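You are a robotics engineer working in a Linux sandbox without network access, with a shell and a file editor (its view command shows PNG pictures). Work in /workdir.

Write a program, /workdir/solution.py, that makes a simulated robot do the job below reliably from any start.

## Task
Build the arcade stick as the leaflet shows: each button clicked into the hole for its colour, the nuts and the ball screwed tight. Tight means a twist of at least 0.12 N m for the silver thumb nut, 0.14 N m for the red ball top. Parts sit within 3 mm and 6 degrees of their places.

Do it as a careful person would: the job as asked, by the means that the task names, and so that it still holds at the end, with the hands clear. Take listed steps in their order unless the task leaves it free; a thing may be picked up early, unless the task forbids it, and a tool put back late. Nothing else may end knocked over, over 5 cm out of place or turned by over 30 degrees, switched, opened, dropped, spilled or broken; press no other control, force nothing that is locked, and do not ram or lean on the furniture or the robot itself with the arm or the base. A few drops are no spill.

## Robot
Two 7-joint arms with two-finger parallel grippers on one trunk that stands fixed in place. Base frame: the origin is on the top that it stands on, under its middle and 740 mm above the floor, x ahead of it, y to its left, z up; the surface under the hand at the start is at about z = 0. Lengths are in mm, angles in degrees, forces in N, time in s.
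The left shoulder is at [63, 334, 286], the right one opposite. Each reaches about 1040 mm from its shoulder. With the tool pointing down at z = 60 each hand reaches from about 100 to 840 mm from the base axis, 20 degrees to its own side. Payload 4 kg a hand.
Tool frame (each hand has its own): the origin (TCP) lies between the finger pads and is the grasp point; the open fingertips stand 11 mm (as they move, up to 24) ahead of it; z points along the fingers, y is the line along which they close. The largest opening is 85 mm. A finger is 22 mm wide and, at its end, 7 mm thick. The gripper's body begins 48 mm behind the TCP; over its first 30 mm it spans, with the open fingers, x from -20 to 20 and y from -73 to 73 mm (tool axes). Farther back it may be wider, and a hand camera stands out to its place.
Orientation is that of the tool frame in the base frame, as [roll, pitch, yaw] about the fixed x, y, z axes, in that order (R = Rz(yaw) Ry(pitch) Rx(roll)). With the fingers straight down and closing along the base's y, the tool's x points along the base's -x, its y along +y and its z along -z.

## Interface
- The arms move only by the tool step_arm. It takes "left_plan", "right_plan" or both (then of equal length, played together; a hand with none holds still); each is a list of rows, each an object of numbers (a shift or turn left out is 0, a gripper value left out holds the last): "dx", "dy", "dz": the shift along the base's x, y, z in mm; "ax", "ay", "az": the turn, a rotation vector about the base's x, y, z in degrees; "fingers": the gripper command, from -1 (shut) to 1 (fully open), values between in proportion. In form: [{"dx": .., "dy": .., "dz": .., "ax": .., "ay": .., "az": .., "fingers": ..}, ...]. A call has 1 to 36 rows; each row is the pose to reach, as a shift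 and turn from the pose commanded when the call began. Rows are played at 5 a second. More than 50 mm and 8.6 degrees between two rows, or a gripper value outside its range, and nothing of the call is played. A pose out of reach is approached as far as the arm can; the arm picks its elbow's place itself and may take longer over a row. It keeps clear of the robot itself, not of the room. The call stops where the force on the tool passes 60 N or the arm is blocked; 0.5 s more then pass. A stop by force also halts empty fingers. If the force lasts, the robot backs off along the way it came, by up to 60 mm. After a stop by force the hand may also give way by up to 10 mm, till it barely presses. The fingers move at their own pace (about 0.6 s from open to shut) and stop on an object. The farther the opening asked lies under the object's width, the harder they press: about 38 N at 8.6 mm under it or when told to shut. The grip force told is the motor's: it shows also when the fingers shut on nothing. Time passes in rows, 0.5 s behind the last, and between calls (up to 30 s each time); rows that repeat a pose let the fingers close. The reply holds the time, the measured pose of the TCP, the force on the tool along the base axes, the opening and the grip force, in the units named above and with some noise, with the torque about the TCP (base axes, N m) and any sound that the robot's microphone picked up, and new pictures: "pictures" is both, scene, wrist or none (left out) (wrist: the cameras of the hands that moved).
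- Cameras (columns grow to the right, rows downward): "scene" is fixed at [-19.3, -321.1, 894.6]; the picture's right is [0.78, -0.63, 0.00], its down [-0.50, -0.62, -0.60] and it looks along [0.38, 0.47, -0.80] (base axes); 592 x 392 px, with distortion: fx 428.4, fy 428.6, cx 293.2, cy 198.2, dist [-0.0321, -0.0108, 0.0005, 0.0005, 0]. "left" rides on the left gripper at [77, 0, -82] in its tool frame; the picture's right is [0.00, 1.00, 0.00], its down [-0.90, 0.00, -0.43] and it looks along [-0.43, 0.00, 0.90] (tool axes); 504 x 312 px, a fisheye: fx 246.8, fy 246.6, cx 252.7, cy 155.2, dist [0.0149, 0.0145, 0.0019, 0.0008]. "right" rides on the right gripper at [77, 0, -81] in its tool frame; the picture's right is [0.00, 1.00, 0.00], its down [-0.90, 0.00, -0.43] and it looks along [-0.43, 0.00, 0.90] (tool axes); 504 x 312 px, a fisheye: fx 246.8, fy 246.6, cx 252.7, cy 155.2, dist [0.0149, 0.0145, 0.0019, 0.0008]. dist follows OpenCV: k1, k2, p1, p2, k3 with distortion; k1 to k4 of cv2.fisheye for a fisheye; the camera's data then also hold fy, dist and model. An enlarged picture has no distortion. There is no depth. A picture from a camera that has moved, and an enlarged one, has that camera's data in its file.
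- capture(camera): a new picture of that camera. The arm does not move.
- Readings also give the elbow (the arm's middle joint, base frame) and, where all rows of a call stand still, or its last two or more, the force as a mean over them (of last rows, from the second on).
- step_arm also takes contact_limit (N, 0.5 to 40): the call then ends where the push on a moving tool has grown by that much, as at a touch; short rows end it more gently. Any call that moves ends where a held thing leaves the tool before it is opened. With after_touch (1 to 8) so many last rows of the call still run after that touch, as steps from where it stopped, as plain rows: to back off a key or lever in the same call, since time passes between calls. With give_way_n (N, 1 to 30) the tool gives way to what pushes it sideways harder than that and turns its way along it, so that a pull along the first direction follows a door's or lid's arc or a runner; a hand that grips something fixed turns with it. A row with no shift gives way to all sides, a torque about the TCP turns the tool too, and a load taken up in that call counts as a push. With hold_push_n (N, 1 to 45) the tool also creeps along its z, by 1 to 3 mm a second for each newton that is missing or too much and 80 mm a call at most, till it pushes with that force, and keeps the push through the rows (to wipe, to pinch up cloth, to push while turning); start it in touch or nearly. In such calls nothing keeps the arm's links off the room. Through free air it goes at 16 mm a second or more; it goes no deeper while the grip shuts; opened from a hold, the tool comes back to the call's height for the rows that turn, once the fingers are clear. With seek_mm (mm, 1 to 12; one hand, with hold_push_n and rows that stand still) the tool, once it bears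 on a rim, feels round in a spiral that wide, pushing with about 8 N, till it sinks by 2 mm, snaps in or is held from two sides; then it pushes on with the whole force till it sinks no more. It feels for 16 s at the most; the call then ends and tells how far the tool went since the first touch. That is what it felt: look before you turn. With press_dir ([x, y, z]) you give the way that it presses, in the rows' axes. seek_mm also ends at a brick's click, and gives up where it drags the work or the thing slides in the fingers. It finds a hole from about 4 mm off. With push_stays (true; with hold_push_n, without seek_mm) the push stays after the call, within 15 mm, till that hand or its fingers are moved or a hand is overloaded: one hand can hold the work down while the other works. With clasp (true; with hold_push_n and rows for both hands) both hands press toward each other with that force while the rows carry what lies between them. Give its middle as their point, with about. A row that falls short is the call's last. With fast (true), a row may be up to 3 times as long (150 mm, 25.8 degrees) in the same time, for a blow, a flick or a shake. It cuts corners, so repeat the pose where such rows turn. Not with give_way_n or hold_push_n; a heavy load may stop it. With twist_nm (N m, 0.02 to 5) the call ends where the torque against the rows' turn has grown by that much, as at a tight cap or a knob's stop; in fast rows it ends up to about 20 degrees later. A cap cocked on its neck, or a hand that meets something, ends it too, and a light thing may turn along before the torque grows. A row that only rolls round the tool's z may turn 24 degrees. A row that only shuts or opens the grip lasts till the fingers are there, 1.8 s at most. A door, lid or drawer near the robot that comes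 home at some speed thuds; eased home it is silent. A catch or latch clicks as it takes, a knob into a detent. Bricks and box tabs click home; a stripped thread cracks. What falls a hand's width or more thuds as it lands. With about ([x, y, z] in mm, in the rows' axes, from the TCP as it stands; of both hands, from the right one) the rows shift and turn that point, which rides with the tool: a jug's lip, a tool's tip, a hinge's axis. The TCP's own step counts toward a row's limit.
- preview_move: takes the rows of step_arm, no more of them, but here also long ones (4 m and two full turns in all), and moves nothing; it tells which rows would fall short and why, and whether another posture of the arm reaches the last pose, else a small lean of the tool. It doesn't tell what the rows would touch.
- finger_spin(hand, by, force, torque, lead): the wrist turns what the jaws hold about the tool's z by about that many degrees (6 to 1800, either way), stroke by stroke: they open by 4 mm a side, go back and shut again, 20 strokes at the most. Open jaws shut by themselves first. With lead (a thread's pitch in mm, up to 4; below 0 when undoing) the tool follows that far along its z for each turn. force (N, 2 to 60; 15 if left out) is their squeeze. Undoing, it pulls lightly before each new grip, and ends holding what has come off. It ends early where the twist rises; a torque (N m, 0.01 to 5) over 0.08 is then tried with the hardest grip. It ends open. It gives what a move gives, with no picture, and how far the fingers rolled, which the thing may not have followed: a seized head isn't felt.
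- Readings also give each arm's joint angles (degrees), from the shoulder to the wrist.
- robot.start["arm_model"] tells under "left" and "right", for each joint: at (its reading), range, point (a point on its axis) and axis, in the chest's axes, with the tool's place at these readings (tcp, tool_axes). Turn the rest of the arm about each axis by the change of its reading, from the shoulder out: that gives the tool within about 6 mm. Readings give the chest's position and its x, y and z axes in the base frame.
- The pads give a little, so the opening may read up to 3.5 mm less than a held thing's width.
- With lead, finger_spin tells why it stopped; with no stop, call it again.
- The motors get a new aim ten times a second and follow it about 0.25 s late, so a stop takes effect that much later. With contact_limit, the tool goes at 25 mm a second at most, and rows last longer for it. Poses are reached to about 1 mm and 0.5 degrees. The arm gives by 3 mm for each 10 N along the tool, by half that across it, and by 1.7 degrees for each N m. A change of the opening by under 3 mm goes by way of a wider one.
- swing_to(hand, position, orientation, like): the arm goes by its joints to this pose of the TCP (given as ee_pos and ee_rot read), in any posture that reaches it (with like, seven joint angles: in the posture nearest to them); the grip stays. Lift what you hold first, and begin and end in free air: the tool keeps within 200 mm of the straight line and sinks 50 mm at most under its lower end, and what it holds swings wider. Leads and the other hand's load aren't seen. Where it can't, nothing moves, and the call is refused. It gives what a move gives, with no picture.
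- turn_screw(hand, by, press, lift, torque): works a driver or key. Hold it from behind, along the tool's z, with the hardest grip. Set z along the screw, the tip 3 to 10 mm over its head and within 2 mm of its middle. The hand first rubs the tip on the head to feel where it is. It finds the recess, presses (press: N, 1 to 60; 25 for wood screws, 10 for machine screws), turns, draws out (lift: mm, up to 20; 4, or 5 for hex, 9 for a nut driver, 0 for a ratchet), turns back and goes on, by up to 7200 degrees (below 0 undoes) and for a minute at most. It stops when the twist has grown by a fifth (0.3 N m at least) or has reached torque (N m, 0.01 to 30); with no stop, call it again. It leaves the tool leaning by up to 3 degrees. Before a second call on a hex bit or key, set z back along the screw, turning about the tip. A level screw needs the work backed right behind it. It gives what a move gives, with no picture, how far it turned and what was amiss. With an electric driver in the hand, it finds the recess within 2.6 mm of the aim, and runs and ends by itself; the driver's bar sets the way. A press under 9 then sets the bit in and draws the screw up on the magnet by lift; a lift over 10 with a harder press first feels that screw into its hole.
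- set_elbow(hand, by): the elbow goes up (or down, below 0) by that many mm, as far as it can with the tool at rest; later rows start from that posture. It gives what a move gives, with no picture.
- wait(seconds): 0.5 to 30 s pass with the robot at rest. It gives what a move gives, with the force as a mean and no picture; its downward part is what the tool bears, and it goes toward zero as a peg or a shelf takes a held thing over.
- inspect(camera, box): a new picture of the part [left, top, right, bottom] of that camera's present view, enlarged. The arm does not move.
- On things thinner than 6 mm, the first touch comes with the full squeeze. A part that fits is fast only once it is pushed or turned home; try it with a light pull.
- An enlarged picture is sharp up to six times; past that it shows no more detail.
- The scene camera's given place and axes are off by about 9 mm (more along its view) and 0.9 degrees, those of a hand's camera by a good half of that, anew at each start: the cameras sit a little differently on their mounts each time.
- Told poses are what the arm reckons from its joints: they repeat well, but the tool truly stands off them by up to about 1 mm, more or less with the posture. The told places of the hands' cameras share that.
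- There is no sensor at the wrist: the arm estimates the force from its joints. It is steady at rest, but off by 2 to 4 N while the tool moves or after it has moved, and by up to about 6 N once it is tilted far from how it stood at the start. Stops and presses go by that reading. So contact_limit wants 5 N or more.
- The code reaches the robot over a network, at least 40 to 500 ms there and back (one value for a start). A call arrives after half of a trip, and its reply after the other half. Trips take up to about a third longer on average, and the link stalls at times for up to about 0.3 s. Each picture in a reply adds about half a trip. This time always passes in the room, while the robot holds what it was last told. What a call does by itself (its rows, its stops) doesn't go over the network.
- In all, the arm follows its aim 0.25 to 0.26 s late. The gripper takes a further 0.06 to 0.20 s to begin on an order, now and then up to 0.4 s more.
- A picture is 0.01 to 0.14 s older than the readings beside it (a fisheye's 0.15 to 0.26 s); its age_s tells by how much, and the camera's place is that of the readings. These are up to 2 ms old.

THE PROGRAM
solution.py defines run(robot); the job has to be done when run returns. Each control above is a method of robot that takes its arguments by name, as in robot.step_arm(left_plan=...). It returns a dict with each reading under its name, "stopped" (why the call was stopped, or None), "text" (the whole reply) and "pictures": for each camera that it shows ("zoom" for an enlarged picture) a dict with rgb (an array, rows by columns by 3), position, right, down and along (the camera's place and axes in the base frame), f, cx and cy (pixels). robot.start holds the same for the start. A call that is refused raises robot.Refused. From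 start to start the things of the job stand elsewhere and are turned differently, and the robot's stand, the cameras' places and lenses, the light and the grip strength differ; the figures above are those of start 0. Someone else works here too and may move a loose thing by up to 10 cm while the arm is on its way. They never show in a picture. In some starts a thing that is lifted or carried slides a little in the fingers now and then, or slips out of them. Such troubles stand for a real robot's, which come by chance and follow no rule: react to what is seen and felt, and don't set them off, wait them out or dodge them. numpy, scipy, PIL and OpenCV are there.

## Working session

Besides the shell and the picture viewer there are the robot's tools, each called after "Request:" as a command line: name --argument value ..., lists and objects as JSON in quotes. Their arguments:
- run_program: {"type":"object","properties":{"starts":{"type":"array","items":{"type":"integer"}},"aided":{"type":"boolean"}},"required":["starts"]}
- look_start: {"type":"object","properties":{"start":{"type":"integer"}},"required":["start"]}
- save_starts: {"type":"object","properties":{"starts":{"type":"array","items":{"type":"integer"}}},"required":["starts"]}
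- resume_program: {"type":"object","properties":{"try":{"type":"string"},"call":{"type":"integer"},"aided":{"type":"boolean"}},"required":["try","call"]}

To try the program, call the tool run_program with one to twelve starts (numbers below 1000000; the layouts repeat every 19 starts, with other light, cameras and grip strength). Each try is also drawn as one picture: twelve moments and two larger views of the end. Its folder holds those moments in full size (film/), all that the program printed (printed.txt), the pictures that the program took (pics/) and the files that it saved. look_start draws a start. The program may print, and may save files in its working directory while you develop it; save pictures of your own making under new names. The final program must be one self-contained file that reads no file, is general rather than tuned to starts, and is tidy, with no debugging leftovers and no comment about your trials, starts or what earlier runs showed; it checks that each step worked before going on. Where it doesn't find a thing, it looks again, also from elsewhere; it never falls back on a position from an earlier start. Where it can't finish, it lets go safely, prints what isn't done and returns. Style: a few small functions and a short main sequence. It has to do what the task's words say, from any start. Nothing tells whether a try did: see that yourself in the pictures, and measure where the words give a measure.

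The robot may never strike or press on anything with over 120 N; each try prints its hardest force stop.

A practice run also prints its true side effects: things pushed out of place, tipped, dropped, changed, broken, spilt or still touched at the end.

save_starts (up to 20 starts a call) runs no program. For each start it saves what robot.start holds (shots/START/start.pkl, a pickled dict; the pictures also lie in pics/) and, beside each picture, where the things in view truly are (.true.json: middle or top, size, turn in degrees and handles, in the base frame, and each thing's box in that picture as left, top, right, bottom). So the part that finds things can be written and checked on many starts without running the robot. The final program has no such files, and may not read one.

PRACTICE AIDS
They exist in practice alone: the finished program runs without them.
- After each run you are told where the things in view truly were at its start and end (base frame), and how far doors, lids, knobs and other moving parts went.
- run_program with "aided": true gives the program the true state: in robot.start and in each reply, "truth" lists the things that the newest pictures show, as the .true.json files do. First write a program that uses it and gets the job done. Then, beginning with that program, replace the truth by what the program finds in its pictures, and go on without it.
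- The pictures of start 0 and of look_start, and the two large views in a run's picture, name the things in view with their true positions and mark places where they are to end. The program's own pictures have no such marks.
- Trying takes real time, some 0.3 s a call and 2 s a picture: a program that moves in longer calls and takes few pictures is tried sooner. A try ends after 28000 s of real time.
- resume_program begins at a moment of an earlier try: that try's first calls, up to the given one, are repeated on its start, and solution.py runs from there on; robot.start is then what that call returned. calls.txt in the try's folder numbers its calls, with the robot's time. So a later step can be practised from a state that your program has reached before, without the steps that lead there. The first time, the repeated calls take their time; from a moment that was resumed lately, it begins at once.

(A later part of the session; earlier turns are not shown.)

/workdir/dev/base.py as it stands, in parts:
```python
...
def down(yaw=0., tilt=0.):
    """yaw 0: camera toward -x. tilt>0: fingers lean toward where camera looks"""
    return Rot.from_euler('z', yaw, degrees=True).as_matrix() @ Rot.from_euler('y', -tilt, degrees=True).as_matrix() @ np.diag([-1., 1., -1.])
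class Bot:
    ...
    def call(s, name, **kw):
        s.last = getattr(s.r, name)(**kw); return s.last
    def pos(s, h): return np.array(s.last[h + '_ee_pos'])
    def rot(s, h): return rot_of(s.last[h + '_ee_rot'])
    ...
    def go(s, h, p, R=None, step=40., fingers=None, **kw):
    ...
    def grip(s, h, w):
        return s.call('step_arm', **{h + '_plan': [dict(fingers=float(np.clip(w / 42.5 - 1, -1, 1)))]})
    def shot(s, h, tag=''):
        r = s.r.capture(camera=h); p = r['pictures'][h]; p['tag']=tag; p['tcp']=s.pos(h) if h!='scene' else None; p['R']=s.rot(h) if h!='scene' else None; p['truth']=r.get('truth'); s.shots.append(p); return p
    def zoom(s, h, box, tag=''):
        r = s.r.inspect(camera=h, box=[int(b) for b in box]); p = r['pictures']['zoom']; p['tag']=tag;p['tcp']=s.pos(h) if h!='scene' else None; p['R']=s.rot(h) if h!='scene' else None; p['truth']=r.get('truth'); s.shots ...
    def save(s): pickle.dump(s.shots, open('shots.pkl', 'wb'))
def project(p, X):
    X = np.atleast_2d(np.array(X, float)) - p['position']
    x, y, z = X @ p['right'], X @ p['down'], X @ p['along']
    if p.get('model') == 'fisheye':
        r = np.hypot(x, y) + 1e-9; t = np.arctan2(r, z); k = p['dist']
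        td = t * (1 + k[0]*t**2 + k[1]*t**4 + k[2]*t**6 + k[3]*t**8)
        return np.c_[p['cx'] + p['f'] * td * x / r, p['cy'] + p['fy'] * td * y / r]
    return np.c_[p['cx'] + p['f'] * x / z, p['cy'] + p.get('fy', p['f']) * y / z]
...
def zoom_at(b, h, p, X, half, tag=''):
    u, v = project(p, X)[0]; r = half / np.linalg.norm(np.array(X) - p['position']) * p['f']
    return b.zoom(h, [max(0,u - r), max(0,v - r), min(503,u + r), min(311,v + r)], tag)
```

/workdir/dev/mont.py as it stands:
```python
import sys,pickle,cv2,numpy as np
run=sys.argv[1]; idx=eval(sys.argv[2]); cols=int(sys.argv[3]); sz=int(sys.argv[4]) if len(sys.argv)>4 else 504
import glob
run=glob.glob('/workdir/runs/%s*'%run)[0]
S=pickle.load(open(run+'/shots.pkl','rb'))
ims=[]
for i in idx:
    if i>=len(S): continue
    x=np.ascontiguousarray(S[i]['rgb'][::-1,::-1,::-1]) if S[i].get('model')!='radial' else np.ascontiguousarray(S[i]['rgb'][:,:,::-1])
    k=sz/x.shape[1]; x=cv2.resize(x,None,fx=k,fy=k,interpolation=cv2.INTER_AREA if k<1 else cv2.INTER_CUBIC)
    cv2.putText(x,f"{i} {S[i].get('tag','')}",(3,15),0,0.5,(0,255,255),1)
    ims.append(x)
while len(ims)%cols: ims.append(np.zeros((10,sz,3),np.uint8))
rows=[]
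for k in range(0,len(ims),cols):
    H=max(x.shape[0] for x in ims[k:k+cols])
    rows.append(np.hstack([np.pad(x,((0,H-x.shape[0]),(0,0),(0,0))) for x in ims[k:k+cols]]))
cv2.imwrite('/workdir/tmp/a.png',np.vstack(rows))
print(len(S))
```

View /workdir/runs/004_start0/film.png

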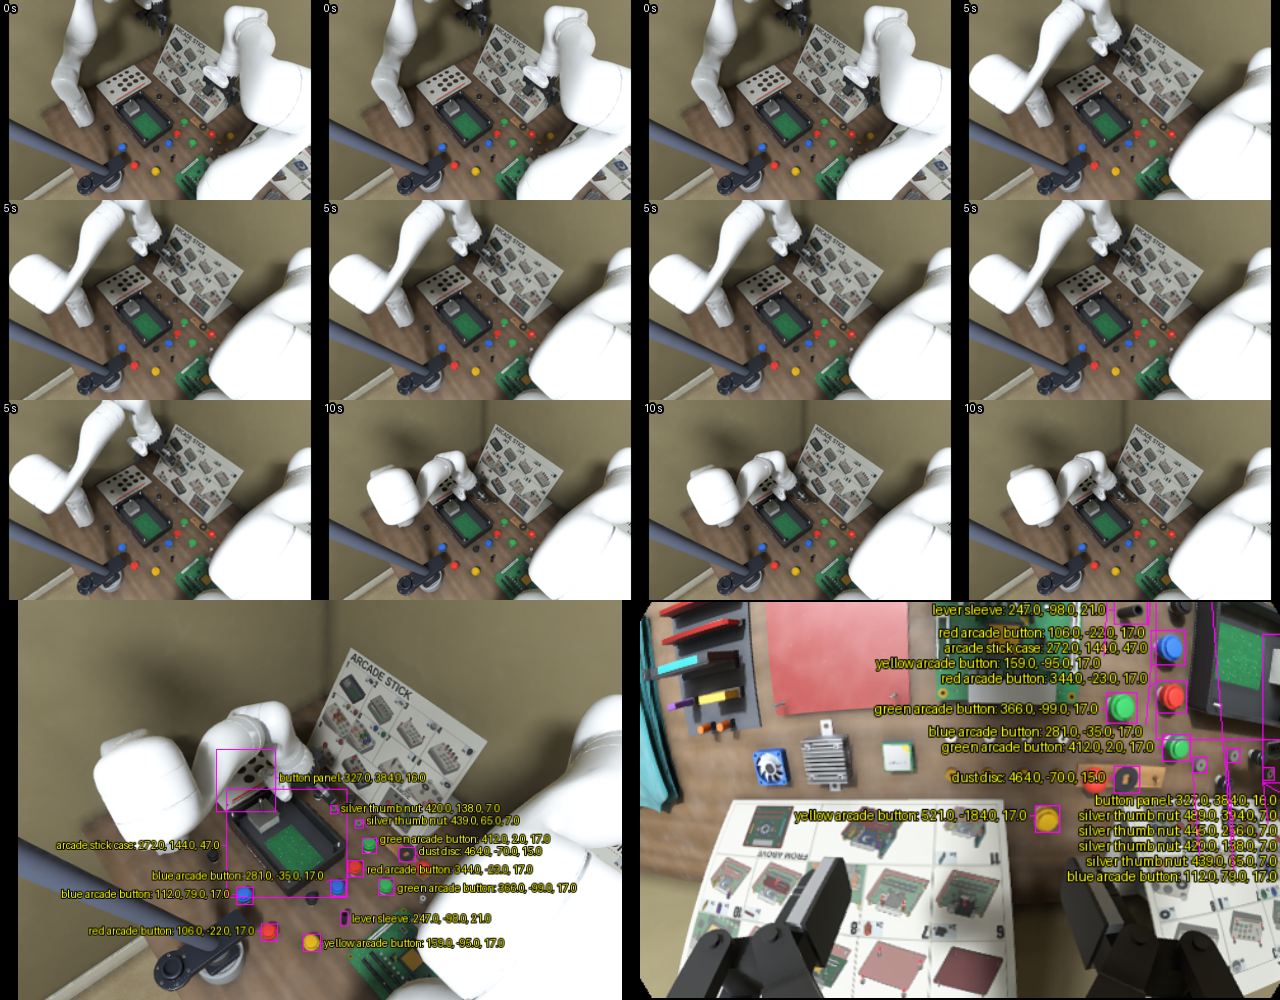

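```bash
cd /workdir; cat > dev/base2.py <<'E'
SH = {'left': np.array([60., 330.]), 'right': np.array([60., -330.])}
SG = {'left': -1, 'right': 1}
def wrap(a): return (a + 180) % 360 - 180
def azim(h, p): return np.degrees(np.arctan2(p[1] - SH[h][1], p[0] - SH[h][0]))
def yaw_of(R): return np.degrees(np.arctan2(-R[0, 1], R[1, 1]))
def joints(b, h): return b.last[h + '_joint angles']
def swing(b, h, p, yaw):
    az = azim(h, p); rel = wrap(yaw - az - 180)
    like = [SG[h] * az, 20, 0, 90, 0, 70, SG[h] * rel]
    r = b.call('swing_to', hand=h, position=[float(x) for x in p], orientation=[float(x) for x in Rot.from_matrix(down(yaw)).as_euler('xyz', degrees=True)], like=[float(x) for x in like])
    return r
def travel(b, h, p, yaw, tilt=0., step=40., fingers=None, **kw):
    p = np.array(p, float)
    for _ in range(4):
        p0, R0 = b.pos(h), b.rot(h)
        y0 = yaw_of(R0)
        want = wrap(yaw - azim(h, p) - 180) - SG[h] * joints(b, h)[6] + wrap(azim(h, p) - azim(h, p0))
        turn = want + wrap(yaw - y0 - want)
        lean = Rot.from_matrix(Rot.from_euler('z', -turn, degrees=True).as_matrix() @ down(yaw, tilt) @ R0.T).as_rotvec(degrees=True)
        n = int(max(1, np.ceil(np.linalg.norm(p - p0) / step), np.ceil(np.hypot(turn, np.linalg.norm(lean)) / 8)))
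        rows = []
        for i in range(1, min(n, 36) + 1):
            w = (Rot.from_euler('z', turn * i / n, degrees=True) * Rot.from_rotvec(lean * i / n, degrees=True)).as_rotvec(degrees=True)
            r = dict(zip(('dx', 'dy', 'dz', 'ax', 'ay', 'az'), map(float, np.r_[(p - p0) * i / n, w])))
            if fingers is not None: r['fingers'] = fingers
            rows.append(r)
        r = b.call('step_arm', **{h + '_plan': rows}, **kw)
        if r['stopped']: print('STOP', r['stopped']); break
        if n <= 36: break
    return r
def st(b, h, tag=''):
    l = b.last
    print(tag, 't', l['time'], l[h + '_ee_pos'], l[h + '_ee_rot'], 'F', l[h + '_force'], 'w', l[h + '_gripper_width'], l[h + '_grip_force'], 'j', np.round(l[h + '_joint angles']).astype(int).tolist(), l['stopped'] or '')
E
cat > dev/e1.py <<'E'
def run(robot):
    b = Bot(robot)
    T={t['name']:t for t in robot.start['truth']}
    h='left'
    swing(b,'right',[380,-330,300],180); st(b,'right')
    travel(b,h,[400,350,330],yaw_of(b.rot(h))); st(b,h)
    r=swing(b,h,[380,350,300],180); st(b,h); print(r['text'][-300:])
    for name,z in (('button panel',16),('arcade stick case',50)):
        c=np.array(T[name]['centre']); c[2]=z
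        az=azim(h,c)
        for rel,H,off in ((0,230,20),(90,170,0),(150,130,30),(-60,130,30),(-150,200,0)):
            yaw=rel+az+180
            p=c+[0,0,H]+off*np.array([np.cos(np.radians(yaw)),np.sin(np.radians(yaw)),0])
            travel(b,h,p,yaw); st(b,h,'%s %s'%(np.round(p,1),round(wrap(yaw),1)))
            b.call('wait',seconds=1); st(b,h,'   wait')
            b.zoom(h,[102,0,402,220],name[:6])
            b.zoom(h,[152,10,352,210],name[:6])
    b.save()
E
cat dev/base.py dev/base2.py dev/e1.py > solution.py
```

```text
(no output)
```

Request:
run_program --starts '[0]' --aided true

```text
start 0: the program ran to its end; ended at 69 s after 43 calls; force stops 0; side effects: none; picture: runs/005_start0/film.png
truly, at the start (base frame, mm): arcade stick case middle [272.0, 144.0, 47.0], turned -90.0 degrees; button panel middle [327.0, 384.0, 16.0], turned 0.0 degrees; lever sleeve middle [247.0, -98.0, 21.0], turned 10.0 degrees; dust disc middle [464.0, -70.0, 15.0], turned -90.0 degrees; silver thumb nut middle [489.0, 394.0, 7.0], turned -120.0 degrees; silver thumb nut middle [445.0, 256.0, 7.0], turned -66.0 degrees; silver thumb nut middle [420.0, 138.0, 7.0], turned 25.0 degrees; silver thumb nut middle [439.0, 65.0, 7.0], turned 164.0 degrees; red arcade button middle [344.0, -23.0, 17.0], turned -16.0 degrees; red arcade button middle [106.0, -22.0, 17.0], turned -165.0 degrees; yellow arcade button middle [159.0, -95.0, 17.0], turned -28.0 degrees; yellow arcade button middle [521.0, -184.0, 17.0], turned 141.0 degrees; green arcade button middle [412.0, 2.0, 17.0], turned -86.0 degrees; green arcade button middle [366.0, -99.0, 17.0], turned -173.0 degrees; blue arcade button middle [281.0, -35.0, 17.0], turned -69.0 degrees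; blue arcade button middle [112.0, 79.0, 17.0], turned -4.0 degrees
truly, at the end (base frame, mm): arcade stick case middle [272.0, 144.0, 47.0], turned -90.0 degrees; button panel middle [327.0, 384.0, 16.0], turned 0.0 degrees; lever sleeve middle [247.0, -98.0, 21.0], turned 10.0 degrees; dust disc middle [464.0, -70.0, 15.0], turned -90.0 degrees; silver thumb nut middle [489.0, 394.0, 7.0], turned -120.0 degrees; silver thumb nut middle [445.0, 256.0, 7.0], turned -66.0 degrees; silver thumb nut middle [420.0, 138.0, 7.0], turned 25.0 degrees; silver thumb nut middle [439.0, 65.0, 7.0], turned 164.0 degrees; red arcade button middle [344.0, -23.0, 17.0], turned -16.0 degrees; red arcade button middle [106.0, -22.0, 17.0], turned -165.0 degrees; yellow arcade button middle [159.0, -95.0, 17.0], turned -28.0 degrees; yellow arcade button middle [521.0, -184.0, 17.0], turned 141.0 degrees; green arcade button middle [412.0, 2.0, 17.0], turned -86.0 degrees; green arcade button middle [366.0, -99.0, 17.0], turned -173.0 degrees; blue arcade button middle [281.0, -35.0, 17.0], turned -69.0 degrees; blue arcade button middle [112.0, 79.0, 17.0], turned -4.0 degrees
 [307.0, 380.1, 246.0] [179.9, 0.2, 11.6] F [-0.3, 0.3, 0.1] w 85.3 0.1 j [-20, -3, -8, 122, 0, 62, 1] 
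[327. 384. 186.] -78.6 t 24.1 [326.6, 383.7, 186.2] [180.0, -0.1, 101.2] F [-0.9, 1.1, 0.3] w 85.3 0.1 j [-17, 5, -6, 126, 1, 48, -91] 
   wait t 25.8 [326.8, 383.8, 186.2] [180.0, -0.1, 101.2] F [-0.4, 1.8, 0.0] w 85.3 0.0 j [-17, 5, -6, 126, 1, 48, -91] 
[355.4 374.4 146. ] -18.6 t 28.1 [356.1, 374.4, 145.8] [-179.8, -0.1, 161.7] F [-0.7, 0.9, -0.3] w 85.3 0.0 j [-7, 13, 2, 126, -1, 40, -152] 
   wait t 29.7 [355.8, 374.3, 146.1] [-179.9, 0.0, 161.5] F [-0.2, 0.3, -0.5] w 85.3 0.0 j [-7, 13, 2, 127, -1, 40, -152] 
[307.1 406.5 146. ] 131.4 t 35.9 [307.2, 406.8, 146.4] [180.0, -0.1, -48.8] F [-0.4, -0.1, 2.0] w 85.3 0.1 j [-52, 12, -40, 132, 12, 39, 52] 
   wait t 37.5 [307.2, 406.7, 146.5] [180.0, -0.1, -48.7] F [-0.4, 0.6, 1.4] w 85.3 0.1 j [-52, 12, -40, 132, 12, 39, 52] 
[327. 384. 216.] 41.4 t 40.7 [326.3, 383.7, 215.8] [-179.9, 0.2, -138.4] F [-1.2, 2.0, 0.0] w 85.3 0.0 j [-73, 8, -66, 122, 8, 55, 140] 
   wait t 42.2 [326.4, 383.7, 215.6] [-179.9, 0.2, -138.3] F [-1.2, 1.9, -0.3] w 85.3 0.0 j [-72, 8, -66, 122, 9, 55, 140] 
[257.  157.2 280. ] 138.7 t 45.6 [257.2, 157.5, 280.1] [-179.8, -0.1, -41.6] F [-0.5, 1.4, -1.1] w 85.3 0.0 j [-70, -42, -60, 114, -36, 90, 60] 
   wait t 47.1 [257.1, 157.5, 280.1] [179.8, -0.1, -41.5] F [-1.4, 1.3, -1.7] w 85.3 0.1 j [-71, -42, -60, 114, -36, 90, 60] 
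[272. 144. 220.] -131.3 t 50.4 [272.2, 143.9, 219.7] [-179.8, 0.0, 48.8] F [0.0, 1.7, -0.6] w 85.3 0.0 j [-86, -62, -58, 120, -49, 100, -11] 
   wait t 52.0 [272.2, 143.9, 219.6] [-179.8, -0.1, 48.7] F [-0.5, 1.7, -0.6] w 85.3 0.2 j [-86, -62, -58, 120, -49, 100, -11] 
[281.6 115.6 180. ] -71.3 t 54.3 [281.5, 115.2, 180.4] [179.9, -0.1, 109.0] F [0.1, 2.0, 0.1] w 85.3 0.1 j [-86, -68, -63, 120, -56, 100, -74] 
   wait t 55.9 [281.5, 115.5, 180.1] [179.9, -0.1, 108.8] F [0.1, 2.9, -0.5] w 85.3 0.0 j [-86, -67, -63, 120, -56, 100, -74] 
[277.9 173.4 180. ] 78.7 t 62.1 [278.3, 173.7, 180.2] [179.8, 0.0, -101.2] F [-0.8, 0.6, -0.5] w 85.3 0.1 j [-86, -16, -105, 126, -20, 52, 94] 
   wait t 63.6 [278.2, 173.7, 180.1] [179.8, 0.0, -101.0] F [-1.6, 1.1, -0.8] w 85.3 0.1 j [-86, -16, -105, 126, -20, 52, 94] 
[272. 144. 250.] -11.3 t 66.8 [271.8, 143.9, 250.3] [-179.8, 0.0, 168.3] F [0.5, 2.1, -2.1] w 85.3 0.1 j [-82, -3, -116, 116, -4, 62, 159] 
   wait t 68.4 [271.8, 144.1, 250.1] [-179.8, 0.0, 168.5] F [0.0, 1.8, -2.1] w 85.3 0.1 j [-82, -4, -116, 116, -4, 62, 159]
```

```bash
cd /workdir; cat runs/005*/printed.txt | cut -c1-220;  python3 dev/mont.py 005 "[0,2,4,6,10,12,14,16]" 4 440
```

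```text
 t 7.7 [380.0, -329.8, 300.0] [-180.0, 0.2, 0.0] F [-0.6, 0.1, -1.7] w 85.3 0.0 j [-10, 3, -10, 105, 1, 72, 0] 
 t 9.1 [400.4, 350.5, 329.9] [180.0, 0.3, 179.9] F [0.0, 0.8, -0.3] w 85.3 0.1 j [62, 8, 76, 99, -8, 78, -165] 
 t 18.2 [380.4, 350.1, 299.7] [-180.0, -0.1, 0.0] F [-1.2, 0.7, -0.5] w 85.3 0.2 j [-16, 3, -13, 105, 1, 72, 3] 
rce: [-0.9, 0.7, -1.3]
right_torque: [-0.07, -0.18, -0.1]
right_gripper_width: 85.3
right_grip_force: 0.1
right_joint angles: [-9.5, 3.4, -9.9, 104.6, 0.6, 72.4, -0.5]
right_elbow: [82.1, -338.9, 706.2]
chest position: [0.1, 0.1, 285.9]
chest axes: [[1.0, 0.0, 0.0], [0.0, 1.0, 0.0], [0.0, 0.0, 1.0]]
[307.4 380.  246. ] -168.6 t 19.4 [306.9, 379.7, 246.2] [179.9, 0.1, 11.6] F [0.3, 0.4, -0.5] w 85.3 0.0 j [-20, -3, -8, 122, -1, 62, 1] 
   wait t 20.9 [307.0, 380.1, 246.0] [179.9, 0.2, 11.6] F [-0.3, 0.3, 0.1] w 85.3 0.1 j [-20, -3, -8, 122, 0, 62, 1] 
[327. 384. 186.] -78.6 t 24.1 [326.6, 383.7, 186.2] [180.0, -0.1, 101.2] F [-0.9, 1.1, 0.3] w 85.3 0.1 j [-17, 5, -6, 126, 1, 48, -91] 
   wait t 25.8 [326.8, 383.8, 186.2] [180.0, -0.1, 101.2] F [-0.4, 1.8, 0.0] w 85.3 0.0 j [-17, 5, -6, 126, 1, 48, -91] 
[355.4 374.4 146. ] -18.6 t 28.1 [356.1, 374.4, 145.8] [-179.8, -0.1, 161.7] F [-0.7, 0.9, -0.3] w 85.3 0.0 j [-7, 13, 2, 126, -1, 40, -152] 
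   wait t 29.7 [355.8, 374.3, 146.1] [-179.9, 0.0, 161.5] F [-0.2, 0.3, -0.5] w 85.3 0.0 j [-7, 13, 2, 127, -1, 40, -152] 
[307.1 406.5 146. ] 131.4 t 35.9 [307.2, 406.8, 146.4] [180.0, -0.1, -48.8] F [-0.4, -0.1, 2.0] w 85.3 0.1 j [-52, 12, -40, 132, 12, 39, 52] 
   wait t 37.5 [307.2, 406.7, 146.5] [180.0, -0.1, -48.7] F [-0.4, 0.6, 1.4] w 85.3 0.1 j [-52, 12, -40, 132, 12, 39, 52] 
[327. 384. 216.] 41.4 t 40.7 [326.3, 383.7, 215.8] [-179.9, 0.2, -138.4] F [-1.2, 2.0, 0.0] w 85.3 0.0 j [-73, 8, -66, 122, 8, 55, 140] 
   wait t 42.2 [326.4, 383.7, 215.6] [-179.9, 0.2, -138.3] F [-1.2, 1.9, -0.3] w 85.3 0.0 j [-72, 8, -66, 122, 9, 55, 140] 
[257.  157.2 280. ] 138.7 t 45.6 [257.2, 157.5, 280.1] [-179.8, -0.1, -41.6] F [-0.5, 1.4, -1.1] w 85.3 0.0 j [-70, -42, -60, 114, -36, 90, 60] 
   wait t 47.1 [257.1, 157.5, 280.1] [179.8, -0.1, -41.5] F [-1.4, 1.3, -1.7] w 85.3 0.1 j [-71, -42, -60, 114, -36, 90, 60] 
[272. 144. 220.] -131.3 t 50.4 [272.2, 143.9, 219.7] [-179.8, 0.0, 48.8] F [0.0, 1.7, -0.6] w 85.3 0.0 j [-86, -62, -58, 120, -49, 100, -11] 
   wait t 52.0 [272.2, 143.9, 219.6] [-179.8, -0.1, 48.7] F [-0.5, 1.7, -0.6] w 85.3 0.2 j [-86, -62, -58, 120, -49, 100, -11] 
[281.6 115.6 180. ] -71.3 t 54.3 [281.5, 115.2, 180.4] [179.9, -0.1, 109.0] F [0.1, 2.0, 0.1] w 85.3 0.1 j [-86, -68, -63, 120, -56, 100, -74] 
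   wait t 55.9 [281.5, 115.5, 180.1] [179.9, -0.1, 108.8] F [0.1, 2.9, -0.5] w 85.3 0.0 j [-86, -67, -63, 120, -56, 100, -74] 
[277.9 173.4 180. ] 78.7 t 62.1 [278.3, 173.7, 180.2] [179.8, 0.0, -101.2] F [-0.8, 0.6, -0.5] w 85.3 0.1 j [-86, -16, -105, 126, -20, 52, 94] 
   wait t 63.6 [278.2, 173.7, 180.1] [179.8, 0.0, -101.0] F [-1.6, 1.1, -0.8] w 85.3 0.1 j [-86, -16, -105, 126, -20, 52, 94] 
[272. 144. 250.] -11.3 t 66.8 [271.8, 143.9, 250.3] [-179.8, 0.0, 168.3] F [0.5, 2.1, -2.1] w 85.3 0.1 j [-82, -3, -116, 116, -4, 62, 159] 
   wait t 68.4 [271.8, 144.1, 250.1] [-179.8, 0.0, 168.5] F [0.0, 1.8, -2.1] w 85.3 0.1 j [-82, -4, -116, 116, -4, 62, 159] 
20
```

View /workdir/tmp/a.png

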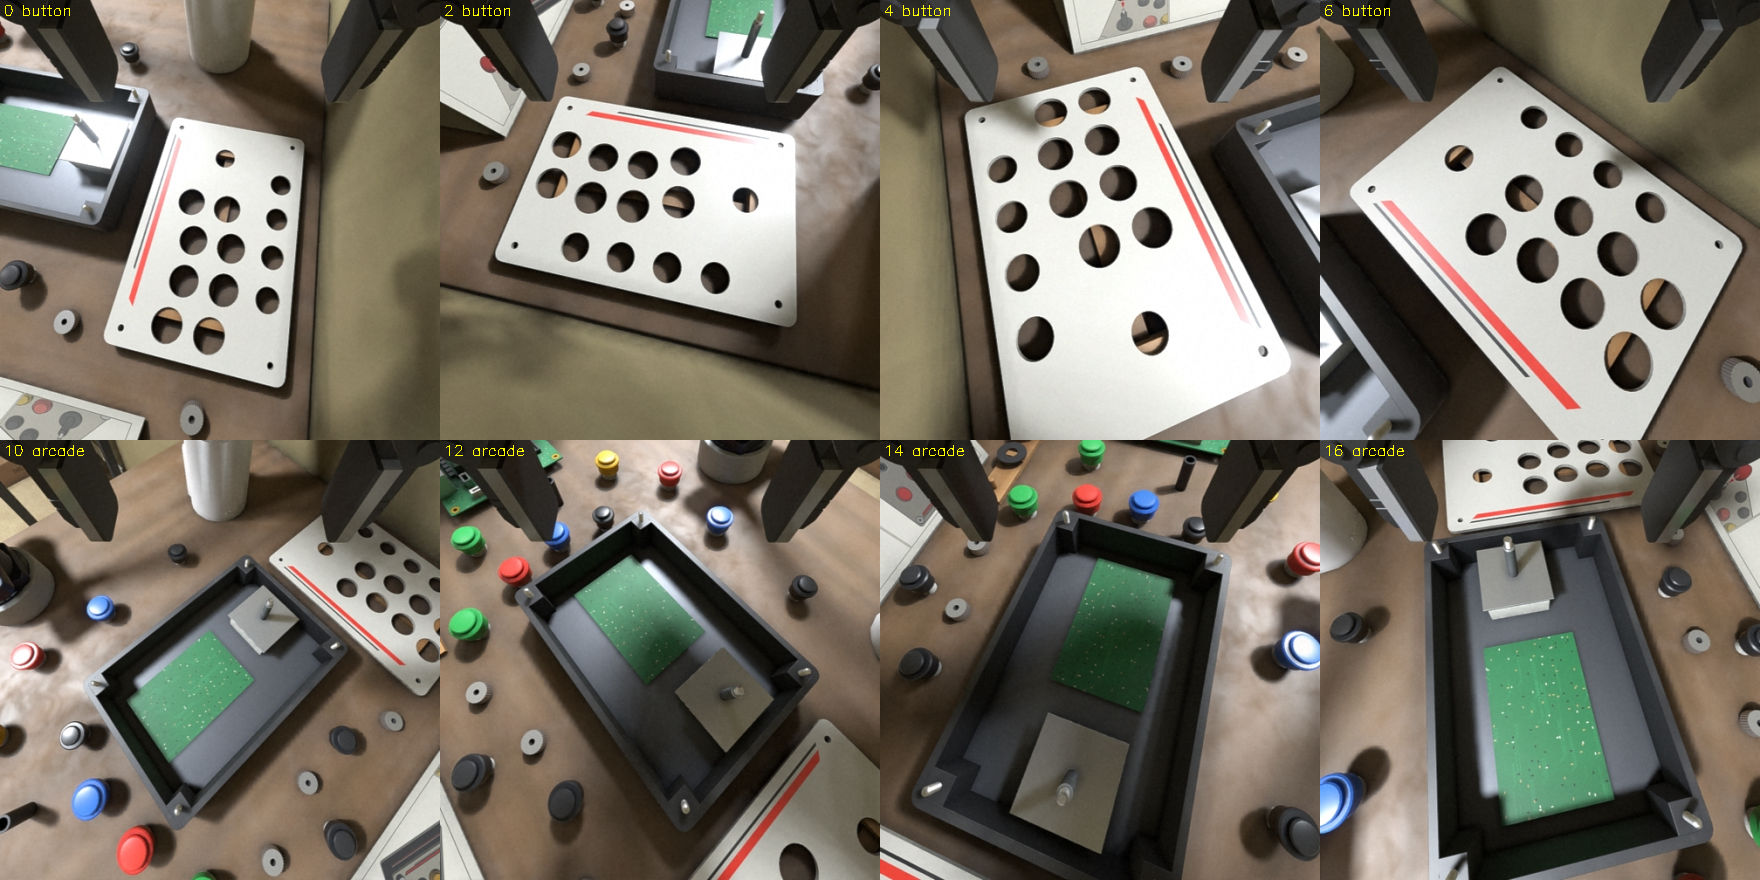

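```bash
cd /workdir; cat > dev/vis0.py <<'E'
import sys,glob; sys.path.insert(0,'/workdir/dev')
from base import *
def load(n): return pickle.load(open(glob.glob('/workdir/runs/%s*'%n)[0]+'/shots.pkl','rb'))
def ortho(p,c,half,z,res=0.5,yaw=0):
    hx,hy=half
    u,v=np.meshgrid(np.arange(-hx,hx,res),np.arange(hy,-hy,-res))
    cs,sn=np.cos(np.radians(yaw)),np.sin(np.radians(yaw))
    X=np.c_[c[0]+cs*u.ravel()-sn*v.ravel(),c[1]+sn*u.ravel()+cs*v.ravel(),np.full(u.size,z)]
    m=project(p,X).astype(np.float32).reshape(*u.shape,2)
    return cv2.remap(p['rgb'],m[...,0],m[...,1],cv2.INTER_LINEAR)
E
cat > tmp/g.py <<'E'
import sys; sys.path.insert(0,'/workdir/dev')
from vis0 import *
S=load('005')
for i in (0,2,4,6,8):
    p=S[i]; print(p['f'],p['cx'],p['cy'],p['rgb'].shape, np.round(p['R'].T@(p['position']-p['tcp']),2), np.round(p['R'].T@p['along'],4),np.round(p['R'].T@p['right'],4))
im=ortho(S[0],(327,384),(150,150),18)
g=im.min(2); m=(g<140).astype(np.uint8)
n,l,st,ce=cv2.connectedComponentsWithStats(m)
for k in range(1,n):
    if 30<st[k,4]<4000: print(np.round([ce[k,0]/2-150,150-ce[k,1]/2],1),round(np.sqrt(st[k,4]/np.pi),1))
cv2.imwrite('tmp/a.png',np.hstack([im,ortho(S[12],(272,144),(150,150),50,yaw=-90)])[:,:,::-1])
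E
python3 tmp/g.py
```

```text
313.7 253.3 334.4 (504, 504, 3) [ 77.16   0.32 -82.27] [-0.4305 -0.0015  0.9026] [-9.0e-04  1.0e+00  1.2e-03]
313.7 253.3 334.4 (504, 504, 3) [ 76.35   0.21 -82.07] [-4.291e-01 -5.000e-04  9.033e-01] [-0.e+00  1.e+00  6.e-04]
313.7 253.3 334.4 (504, 504, 3) [ 76.75   0.12 -82.1 ] [-4.300e-01 -7.000e-04  9.028e-01] [-5.e-04  1.e+00  6.e-04]
313.7 253.3 334.4 (504, 504, 3) [ 77.29  -0.24 -81.87] [-4.309e-01 -1.000e-04  9.023e-01] [5.e-04 1.e+00 3.e-04]
313.7 253.3 334.4 (504, 504, 3) [ 76.27  -0.38 -81.97] [-0.4301 -0.      0.9028] [5.e-04 1.e+00 2.e-04]
[-56.7  63.3] 23.7
[-16.2  63.1] 23.6
[24.1 62.8] 23.7
[64.4 62.6] 23.6
[115.7  71.5] 5.6
[24.  18.5] 29.7
[64.2 18.3] 29.8
[104.4  12.1] 29.7
[-16.5   6.6] 29.6
[-77.2  -7.5] 22.8
[ 23.8 -22.8] 29.7
[ 64.1 -22.9] 29.8
[104.4 -29.1] 29.7
[-16.7 -34.9] 29.5
[ 51.4 -69.3] 23.5
[-110.1  -71.2] 3.6
[115.4 -71.5] 5.6
[ 44.6 -76.4] 7.5
[-144.9  -92.4] 3.9
[ 121.6 -126.6] 5.6
[-125.7 -142.9] 23.4
[ -32.4 -141.3] 25.8
```

View /workdir/tmp/a.png

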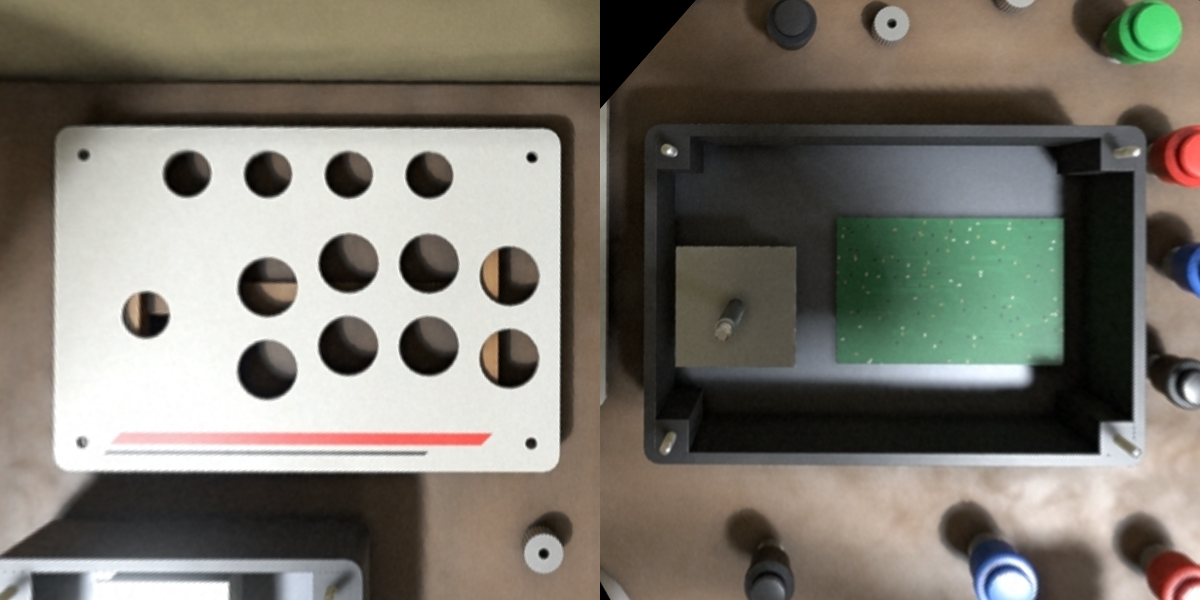

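```bash
cd /workdir; cat > dev/fit0.py <<'E'
from scipy.optimize import least_squares
from scipy.ndimage import map_coordinates, gaussian_filter1d
def rz(a): return Rot.from_euler('z', a, degrees=True).as_matrix()
class View:
    def __init__(s, pic, mount=np.zeros(6)):
        s.pic = pic; s.rgb = pic['rgb']; s.img = cv2.GaussianBlur(np.sqrt(pic['rgb'].astype(np.float32) / 255), (0, 0), 0.8)
        s.told = Rot.from_matrix(np.c_[pic['right'], pic['down'], pic['along']]).as_matrix(); s.set(mount)
    def set(s, m):
        s.R = s.told @ Rot.from_rotvec(m[3:], degrees=True).as_matrix(); s.eye = s.pic['position'] + s.told @ m[:3]; return s
    def px(s, X):
        c = (X - s.eye) @ s.R
        return c[..., :2] / np.maximum(c[..., 2:], 1) * s.pic['f'] + [s.pic['cx'], s.pic['cy']]
    def sample(s, X, img=None):
        uv = s.px(X).astype(np.float32)
        return cv2.remap(s.img if img is None else img, uv[..., 0], uv[..., 1], cv2.INTER_LINEAR, borderMode=cv2.BORDER_CONSTANT, borderValue=(np.nan,) * 3)
    def hit(s, uv, z):
        d = np.c_[(np.atleast_2d(uv) - [s.pic['cx'], s.pic['cy']]) / s.pic['f'], np.ones(len(np.atleast_2d(uv)))] @ s.R.T
        return s.eye + d * ((z - s.eye[2]) / d[:, 2:])
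def ring(c, r, n=24):
    a = np.arange(n) * 2 * np.pi / n; N = np.c_[np.cos(a), np.sin(a), 0 * a]
    return np.asarray(c, float) + r * N, N
def find_edges(v, P, N, reach, sign=0):
    s = np.linspace(-reach, reach, 41)
    prof = v.sample(P[:, None] + s[None, :, None] * N[:, None])
    g = np.gradient(gaussian_filter1d(prof, 1.0, axis=1), axis=1)
    g = g.sum(2) * sign if sign else np.abs(g).sum(2)
    ok = np.isfinite(g).all(1); g = np.nan_to_num(g)
    k = g[:, 1:-1].argmax(1) + 1; i = np.arange(len(P))
    a, b, c = g[i, k - 1], g[i, k], g[i, k + 1]
    off = s[k] + np.clip(0.5 * (a - c) / np.minimum(a - 2 * b + c, -1e-9), -1, 1) * (s[1] - s[0])
    return off, b / (s[1] - s[0]) * ok
E
cat > tmp/cal.py <<'E'
import sys; sys.path.insert(0,'/workdir/dev')
from vis0 import *
exec(open('/workdir/dev/fit0.py').read())
S=load('005')[:10]
H=np.array([(x,62,12) for x in (-60,-20,20,60)]+[(x,y,15) for x,y in ((-20,6),(-20,-35),(20,18),(20,-23),(60,18),(60,-23),(100,12),(100,-29))]+[(-80,-8,12)]+[(a*111,b*71,3) for a in(-1,1) for b in (-1,1)],float)
def model(H):
    r=[ring((x,y,0),rr) for x,y,rr in H]; return np.vstack([a for a,b in r]),np.vstack([b for a,b in r])
V=[View(p) for p in S]
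def place(q,P): return P@rz(q[2]).T+[q[0],q[1],18]
def solve(x,views,reaches,freeH=False,perview=False):
    for reach in reaches:
        def unpack(x):
            return x[:3],x[3:9],(H+x[9:9+H.size].reshape(-1,3) if freeH else H)
        q,m,h=unpack(x); P,N=model(h); obs=[]
        for v in views:
            v.set(m); Pw,Nw=place(q,P),N@rz(q[2]).T
            off,st=find_edges(v,Pw,Nw,reach,1); ok=st>0.15
            T=np.cross(Nw,[0,0,1]); t=v.px(Pw+T)-v.px(Pw); n=t[:,::-1]*[1,-1]; n/=np.linalg.norm(n,axis=1)[:,None]
            obs.append((ok,v.px(Pw+off[:,None]*Nw)[ok],n[ok]))
        def res(x):
            q,m,h=unpack(x); P=place(q,model(h)[0])
            return np.concatenate([((v.set(m).px(P[ok])-uv)*n).sum(1) for v,(ok,uv,n) in zip(views,obs)]+[x[3:9]*0.01,x[9:]*0.3])
        r=least_squares(res,x,loss='soft_l1',f_scale=0.5); x=r.x
    return x,np.median(abs(r.fun))
x=np.r_[327,384,0,np.zeros(6)]
x,e=solve(x,V,(8,6,4,2,1.5)); print(np.round(x,2),e)
x2,e=solve(np.r_[x,np.zeros(H.size)],V,(1.5,1.5),True); print(np.round(x2[:9],2),e); print(np.round(H+x2[9:].reshape(-1,3),2))
for v in V:
    v.set(x[3:9]); q=x[:3].copy(); P,N=model(H)
    Pw,Nw=place(q,P),N@rz(q[2]).T
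    off,st=find_edges(v,Pw,Nw,1.5,1); ok=st>0.15
    A=np.c_[Nw[:,:2],np.ones(len(P))][ok]; print(ok.sum(),np.round(np.linalg.lstsq(A,off[ok],rcond=None)[0],2))
print(np.round(x[3:9],3).tolist())
E
python3 tmp/cal.py
```

```text
[ 3.2728e+02  3.8370e+02  8.0000e-02  4.2000e-01  4.2500e+00  4.3400e+00
  3.4000e-01  2.0000e-02 -3.1000e-01] 0.638005365447043
[ 3.2717e+02  3.8360e+02 -5.0000e-02  3.0000e-01  4.2400e+00  4.9600e+00
  3.5000e-01  2.0000e-02 -1.8000e-01] 0.34675191963921664
[[ -59.71   61.83   11.55]
 [ -19.89   61.79   11.53]
 [  19.93   61.81   11.44]
 [  59.69   61.74   11.3 ]
 [ -19.83    6.02   14.64]
 [ -19.84  -34.81   14.68]
 [  20.     17.93   14.54]
 [  20.05  -22.84   14.61]
 [  59.72   17.97   14.43]
 [  59.73  -22.87   14.48]
 [  99.74   11.99   14.6 ]
 [  99.71  -28.87   14.6 ]
 [ -79.84   -7.82   11.67]
 [-110.75  -70.9     2.74]
 [-110.89   70.93    2.58]
 [ 110.97  -71.      2.61]
 [ 111.2    71.11    2.61]]
408 [ 0.16  0.12 -0.56]
372 [ 0.05 -0.03 -0.32]
408 [-0.11  0.01 -0.52]
384 [-0.07 -0.09 -0.27]
383 [-0.21 -0.06 -0.47]
331 [-0.12 -0.11 -0.34]
384 [ 0.02 -0.13 -0.49]
301 [-0.18 -0.16 -0.33]
408 [-0.09 -0.08 -0.69]
372 [-0.03 -0.08 -0.55]
[0.417, 4.251, 4.341, 0.341, 0.022, -0.312]
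```

```bash
cd /workdir; cat > dev/e1.py <<'E'
def run(robot):
    b = Bot(robot)
    h='left'
    swing(b,'right',[380,-330,300],180)
    travel(b,h,[400,300,330],yaw_of(b.rot(h)))
    r=swing(b,h,[380,250,300],-120)
    travel(b,h,[300,170,150],-75,40); st(b,h)
    p=b.shot(h)
    for X,half,tag in (([412,2,17],25,'green'),([344,-23,17],25,'red'),([247,-98,21],30,'sleeve'),([464,-125,22],30,'ball'),([343,33,58],20,'stud'),([245,-20,15],30,'black')):
        try: zoom_at(b,h,p,X,half,tag)
        except Exception as e: print(e)
    travel(b,h,[300,170,250],-75,0)
    travel(b,h,[300,330,200],-90,0)
    travel(b,h,[300,320,130],-90,30); st(b,h)
    p=b.shot(h)
    for X,half,tag in (([264,224,75],35,'shaft'),([343,255,58],15,'stud')):
        try: zoom_at(b,h,p,X,half,tag)
        except Exception as e: print(e)
    travel(b,h,[300,330,200],-90,0)
    travel(b,h,[445,330,100],-90,0)
    travel(b,h,[500,330,60],-90,0)
    r=b.call('set_elbow',hand=h,by=200); st(b,h,'elbow')
    for w in (0,20,33,45):
        b.grip(h,w); b.grip(h,w)
        travel(b,h,[500,330,28],-90,0)
        r=b.go(h,[500,330,10],None,step=1.0,contact_limit=6); st(b,h,'touch %d'%w)
        r=b.call('wait',seconds=0.5); st(b,h)
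        travel(b,h,[500,330,40],-90,0)
        if w in(0,33): b.zoom(h,[172,170,332,312],'fingers')
    b.save()
E
cat dev/base.py dev/base2.py dev/e1.py > solution.py
```

```text
(no output)
```

Request:
run_program --starts '[0]' --aided true

```text
start 0: the program ran to its end; ended at 74 s after 48 calls; force stops 2, the hardest at 62 N; side effects: stick leaflet is still touched; picture: runs/006_start0/film.png
truly, at the start (base frame, mm): arcade stick case middle [272.0, 144.0, 47.0], turned -90.0 degrees; button panel middle [327.0, 384.0, 16.0], turned 0.0 degrees; lever sleeve middle [247.0, -98.0, 21.0], turned 10.0 degrees; dust disc middle [464.0, -70.0, 15.0], turned -90.0 degrees; silver thumb nut middle [489.0, 394.0, 7.0], turned -120.0 degrees; silver thumb nut middle [445.0, 256.0, 7.0], turned -66.0 degrees; silver thumb nut middle [420.0, 138.0, 7.0], turned 25.0 degrees; silver thumb nut middle [439.0, 65.0, 7.0], turned 164.0 degrees; red arcade button middle [344.0, -23.0, 17.0], turned -16.0 degrees; red arcade button middle [106.0, -22.0, 17.0], turned -165.0 degrees; yellow arcade button middle [159.0, -95.0, 17.0], turned -28.0 degrees; yellow arcade button middle [521.0, -184.0, 17.0], turned 141.0 degrees; green arcade button middle [412.0, 2.0, 17.0], turned -86.0 degrees; green arcade button middle [366.0, -99.0, 17.0], turned -173.0 degrees; blue arcade button middle [281.0, -35.0, 17.0], turned -69.0 degrees; blue arcade button middle [112.0, 79.0, 17.0], turned -4.0 degrees
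truly, at the end (base frame, mm): arcade stick case middle [272.0, 144.0, 47.0], turned -90.0 degrees; button panel middle [327.0, 384.0, 16.0], turned 0.0 degrees; lever sleeve middle [247.0, -98.0, 21.0], turned 10.0 degrees; dust disc middle [464.0, -70.0, 15.0], turned -90.0 degrees; silver thumb nut middle [489.0, 394.0, 7.0], turned -120.0 degrees; silver thumb nut middle [445.0, 256.0, 7.0], turned -66.0 degrees; silver thumb nut middle [420.0, 138.0, 7.0], turned 25.0 degrees; silver thumb nut middle [439.0, 65.0, 7.0], turned 164.0 degrees; red arcade button middle [344.0, -23.0, 17.0], turned -16.0 degrees; red arcade button middle [106.0, -22.0, 17.0], turned -165.0 degrees; yellow arcade button middle [159.0, -95.0, 17.0], turned -28.0 degrees; yellow arcade button middle [521.0, -184.0, 17.0], turned 141.0 degrees; green arcade button middle [412.0, 2.0, 17.0], turned -86.0 degrees; green arcade button middle [366.0, -99.0, 17.0], turned -173.0 degrees; blue arcade button middle [281.0, -35.0, 17.0], turned -69.0 degrees; blue arcade button middle [112.0, 79.0, 17.0], turned -4.0 degrees
 tool passed its limit at 60 N (the readings are from after the stop); the commanded pose is now the measured one
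STOP stopped in row 5 (left hand): the force on the tool changed by as much as was asked; the commanded pose now lies on the row's line, as far along as the tool got
touch 0 t 51.5 [498.4, 329.9, 35.4] [179.9, 0.0, 90.0] F [0.6, 0.8, 0.0] w 0.0 0.1 j [-5, 40, -7, 108, 8, 33, -98] stopped in row 5 (left hand): the force on the tool changed by as much as was asked; the commanded pose now lies on the row's line, as far along as the tool got
 t 52.5 [498.1, 329.9, 35.9] [-179.6, 0.0, 89.9] F [-0.4, 2.0, 0.5] w 0.0 0.2 j [-5, 40, -7, 107, 8, 34, -97] 
STOP stopped in row 4 (left hand): the force on the tool changed by as much as was asked; the commanded pose now lies on the row's line, as far along as the tool got
touch 20 t 57.5 [498.4, 330.0, 40.3] [178.7, 0.0, 90.1] F [-2.8, 1.7, 3.7] w 20.0 0.1 j [-5, 39, -7, 109, 8, 32, -97] stopped in row 4 (left hand): the force on the tool changed by as much as was asked; the commanded pose now lies on the row's line, as far along as the tool got
 t 58.6 [498.2, 330.0, 39.8] [178.9, 0.0, 90.1] F [-3.0, 1.8, 4.1] w 20.0 0.0 j [-5, 39, -7, 109, 8, 32, -97] 
STOP stopped in row 4 (left hand): the force on the tool changed by as much as was asked; the commanded pose now lies on the row's line, as far along as the tool got
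touch 33 t 64.1 [494.1, 330.1, 41.9] [178.3, 0.3, 89.9] F [-3.1, 2.2, 6.6] w 33.3 0.2 j [-5, 38, -7, 110, 8, 30, -96] stopped in row 4 (left hand): the force on the tool changed by as much as was asked; the commanded pose now lies on the row's line, as far along as the tool got
 t 65.2 [493.8, 330.1, 41.8] [178.6, 0.2, 89.9] F [-2.9, 2.2, 6.9] w 32.8 0.0 j [-5, 38, -7, 110, 8, 31, -97] 
STOP stopped in row 1 (left hand): the force on the tool passed its limit at 62 N (the readings are from after the stop); the commanded pose is now the measured one
STOP stopped in row 4 (left hand): the force on the tool changed by as much as was asked; the commanded pose now lies on the row's line, as far along as the tool got
touch 45 t 71.7 [489.8, 329.7, 42.9] [179.0, 0.0, 89.7] F [-2.3, 2.3, 0.9] w 42.4 0.0 j [-4, 38, -6, 110, 7, 31, -96] stopped in row 4 (left hand): the force on the tool changed by as much as was asked; the commanded pose now lies on the row's line, as far along as the tool got
 t 72.8 [489.0, 329.9, 43.2] [179.1, 0.0, 89.7] F [-2.1, 2.4, 0.9] w 42.4 0.1 j [-4, 38, -6, 110, 7, 31, -96]
```

```bash
cd /workdir; python3 dev/mont.py 006 "[1,2,3,4,5,6,8,9,10,11]" 5 380
```

```text
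12
```

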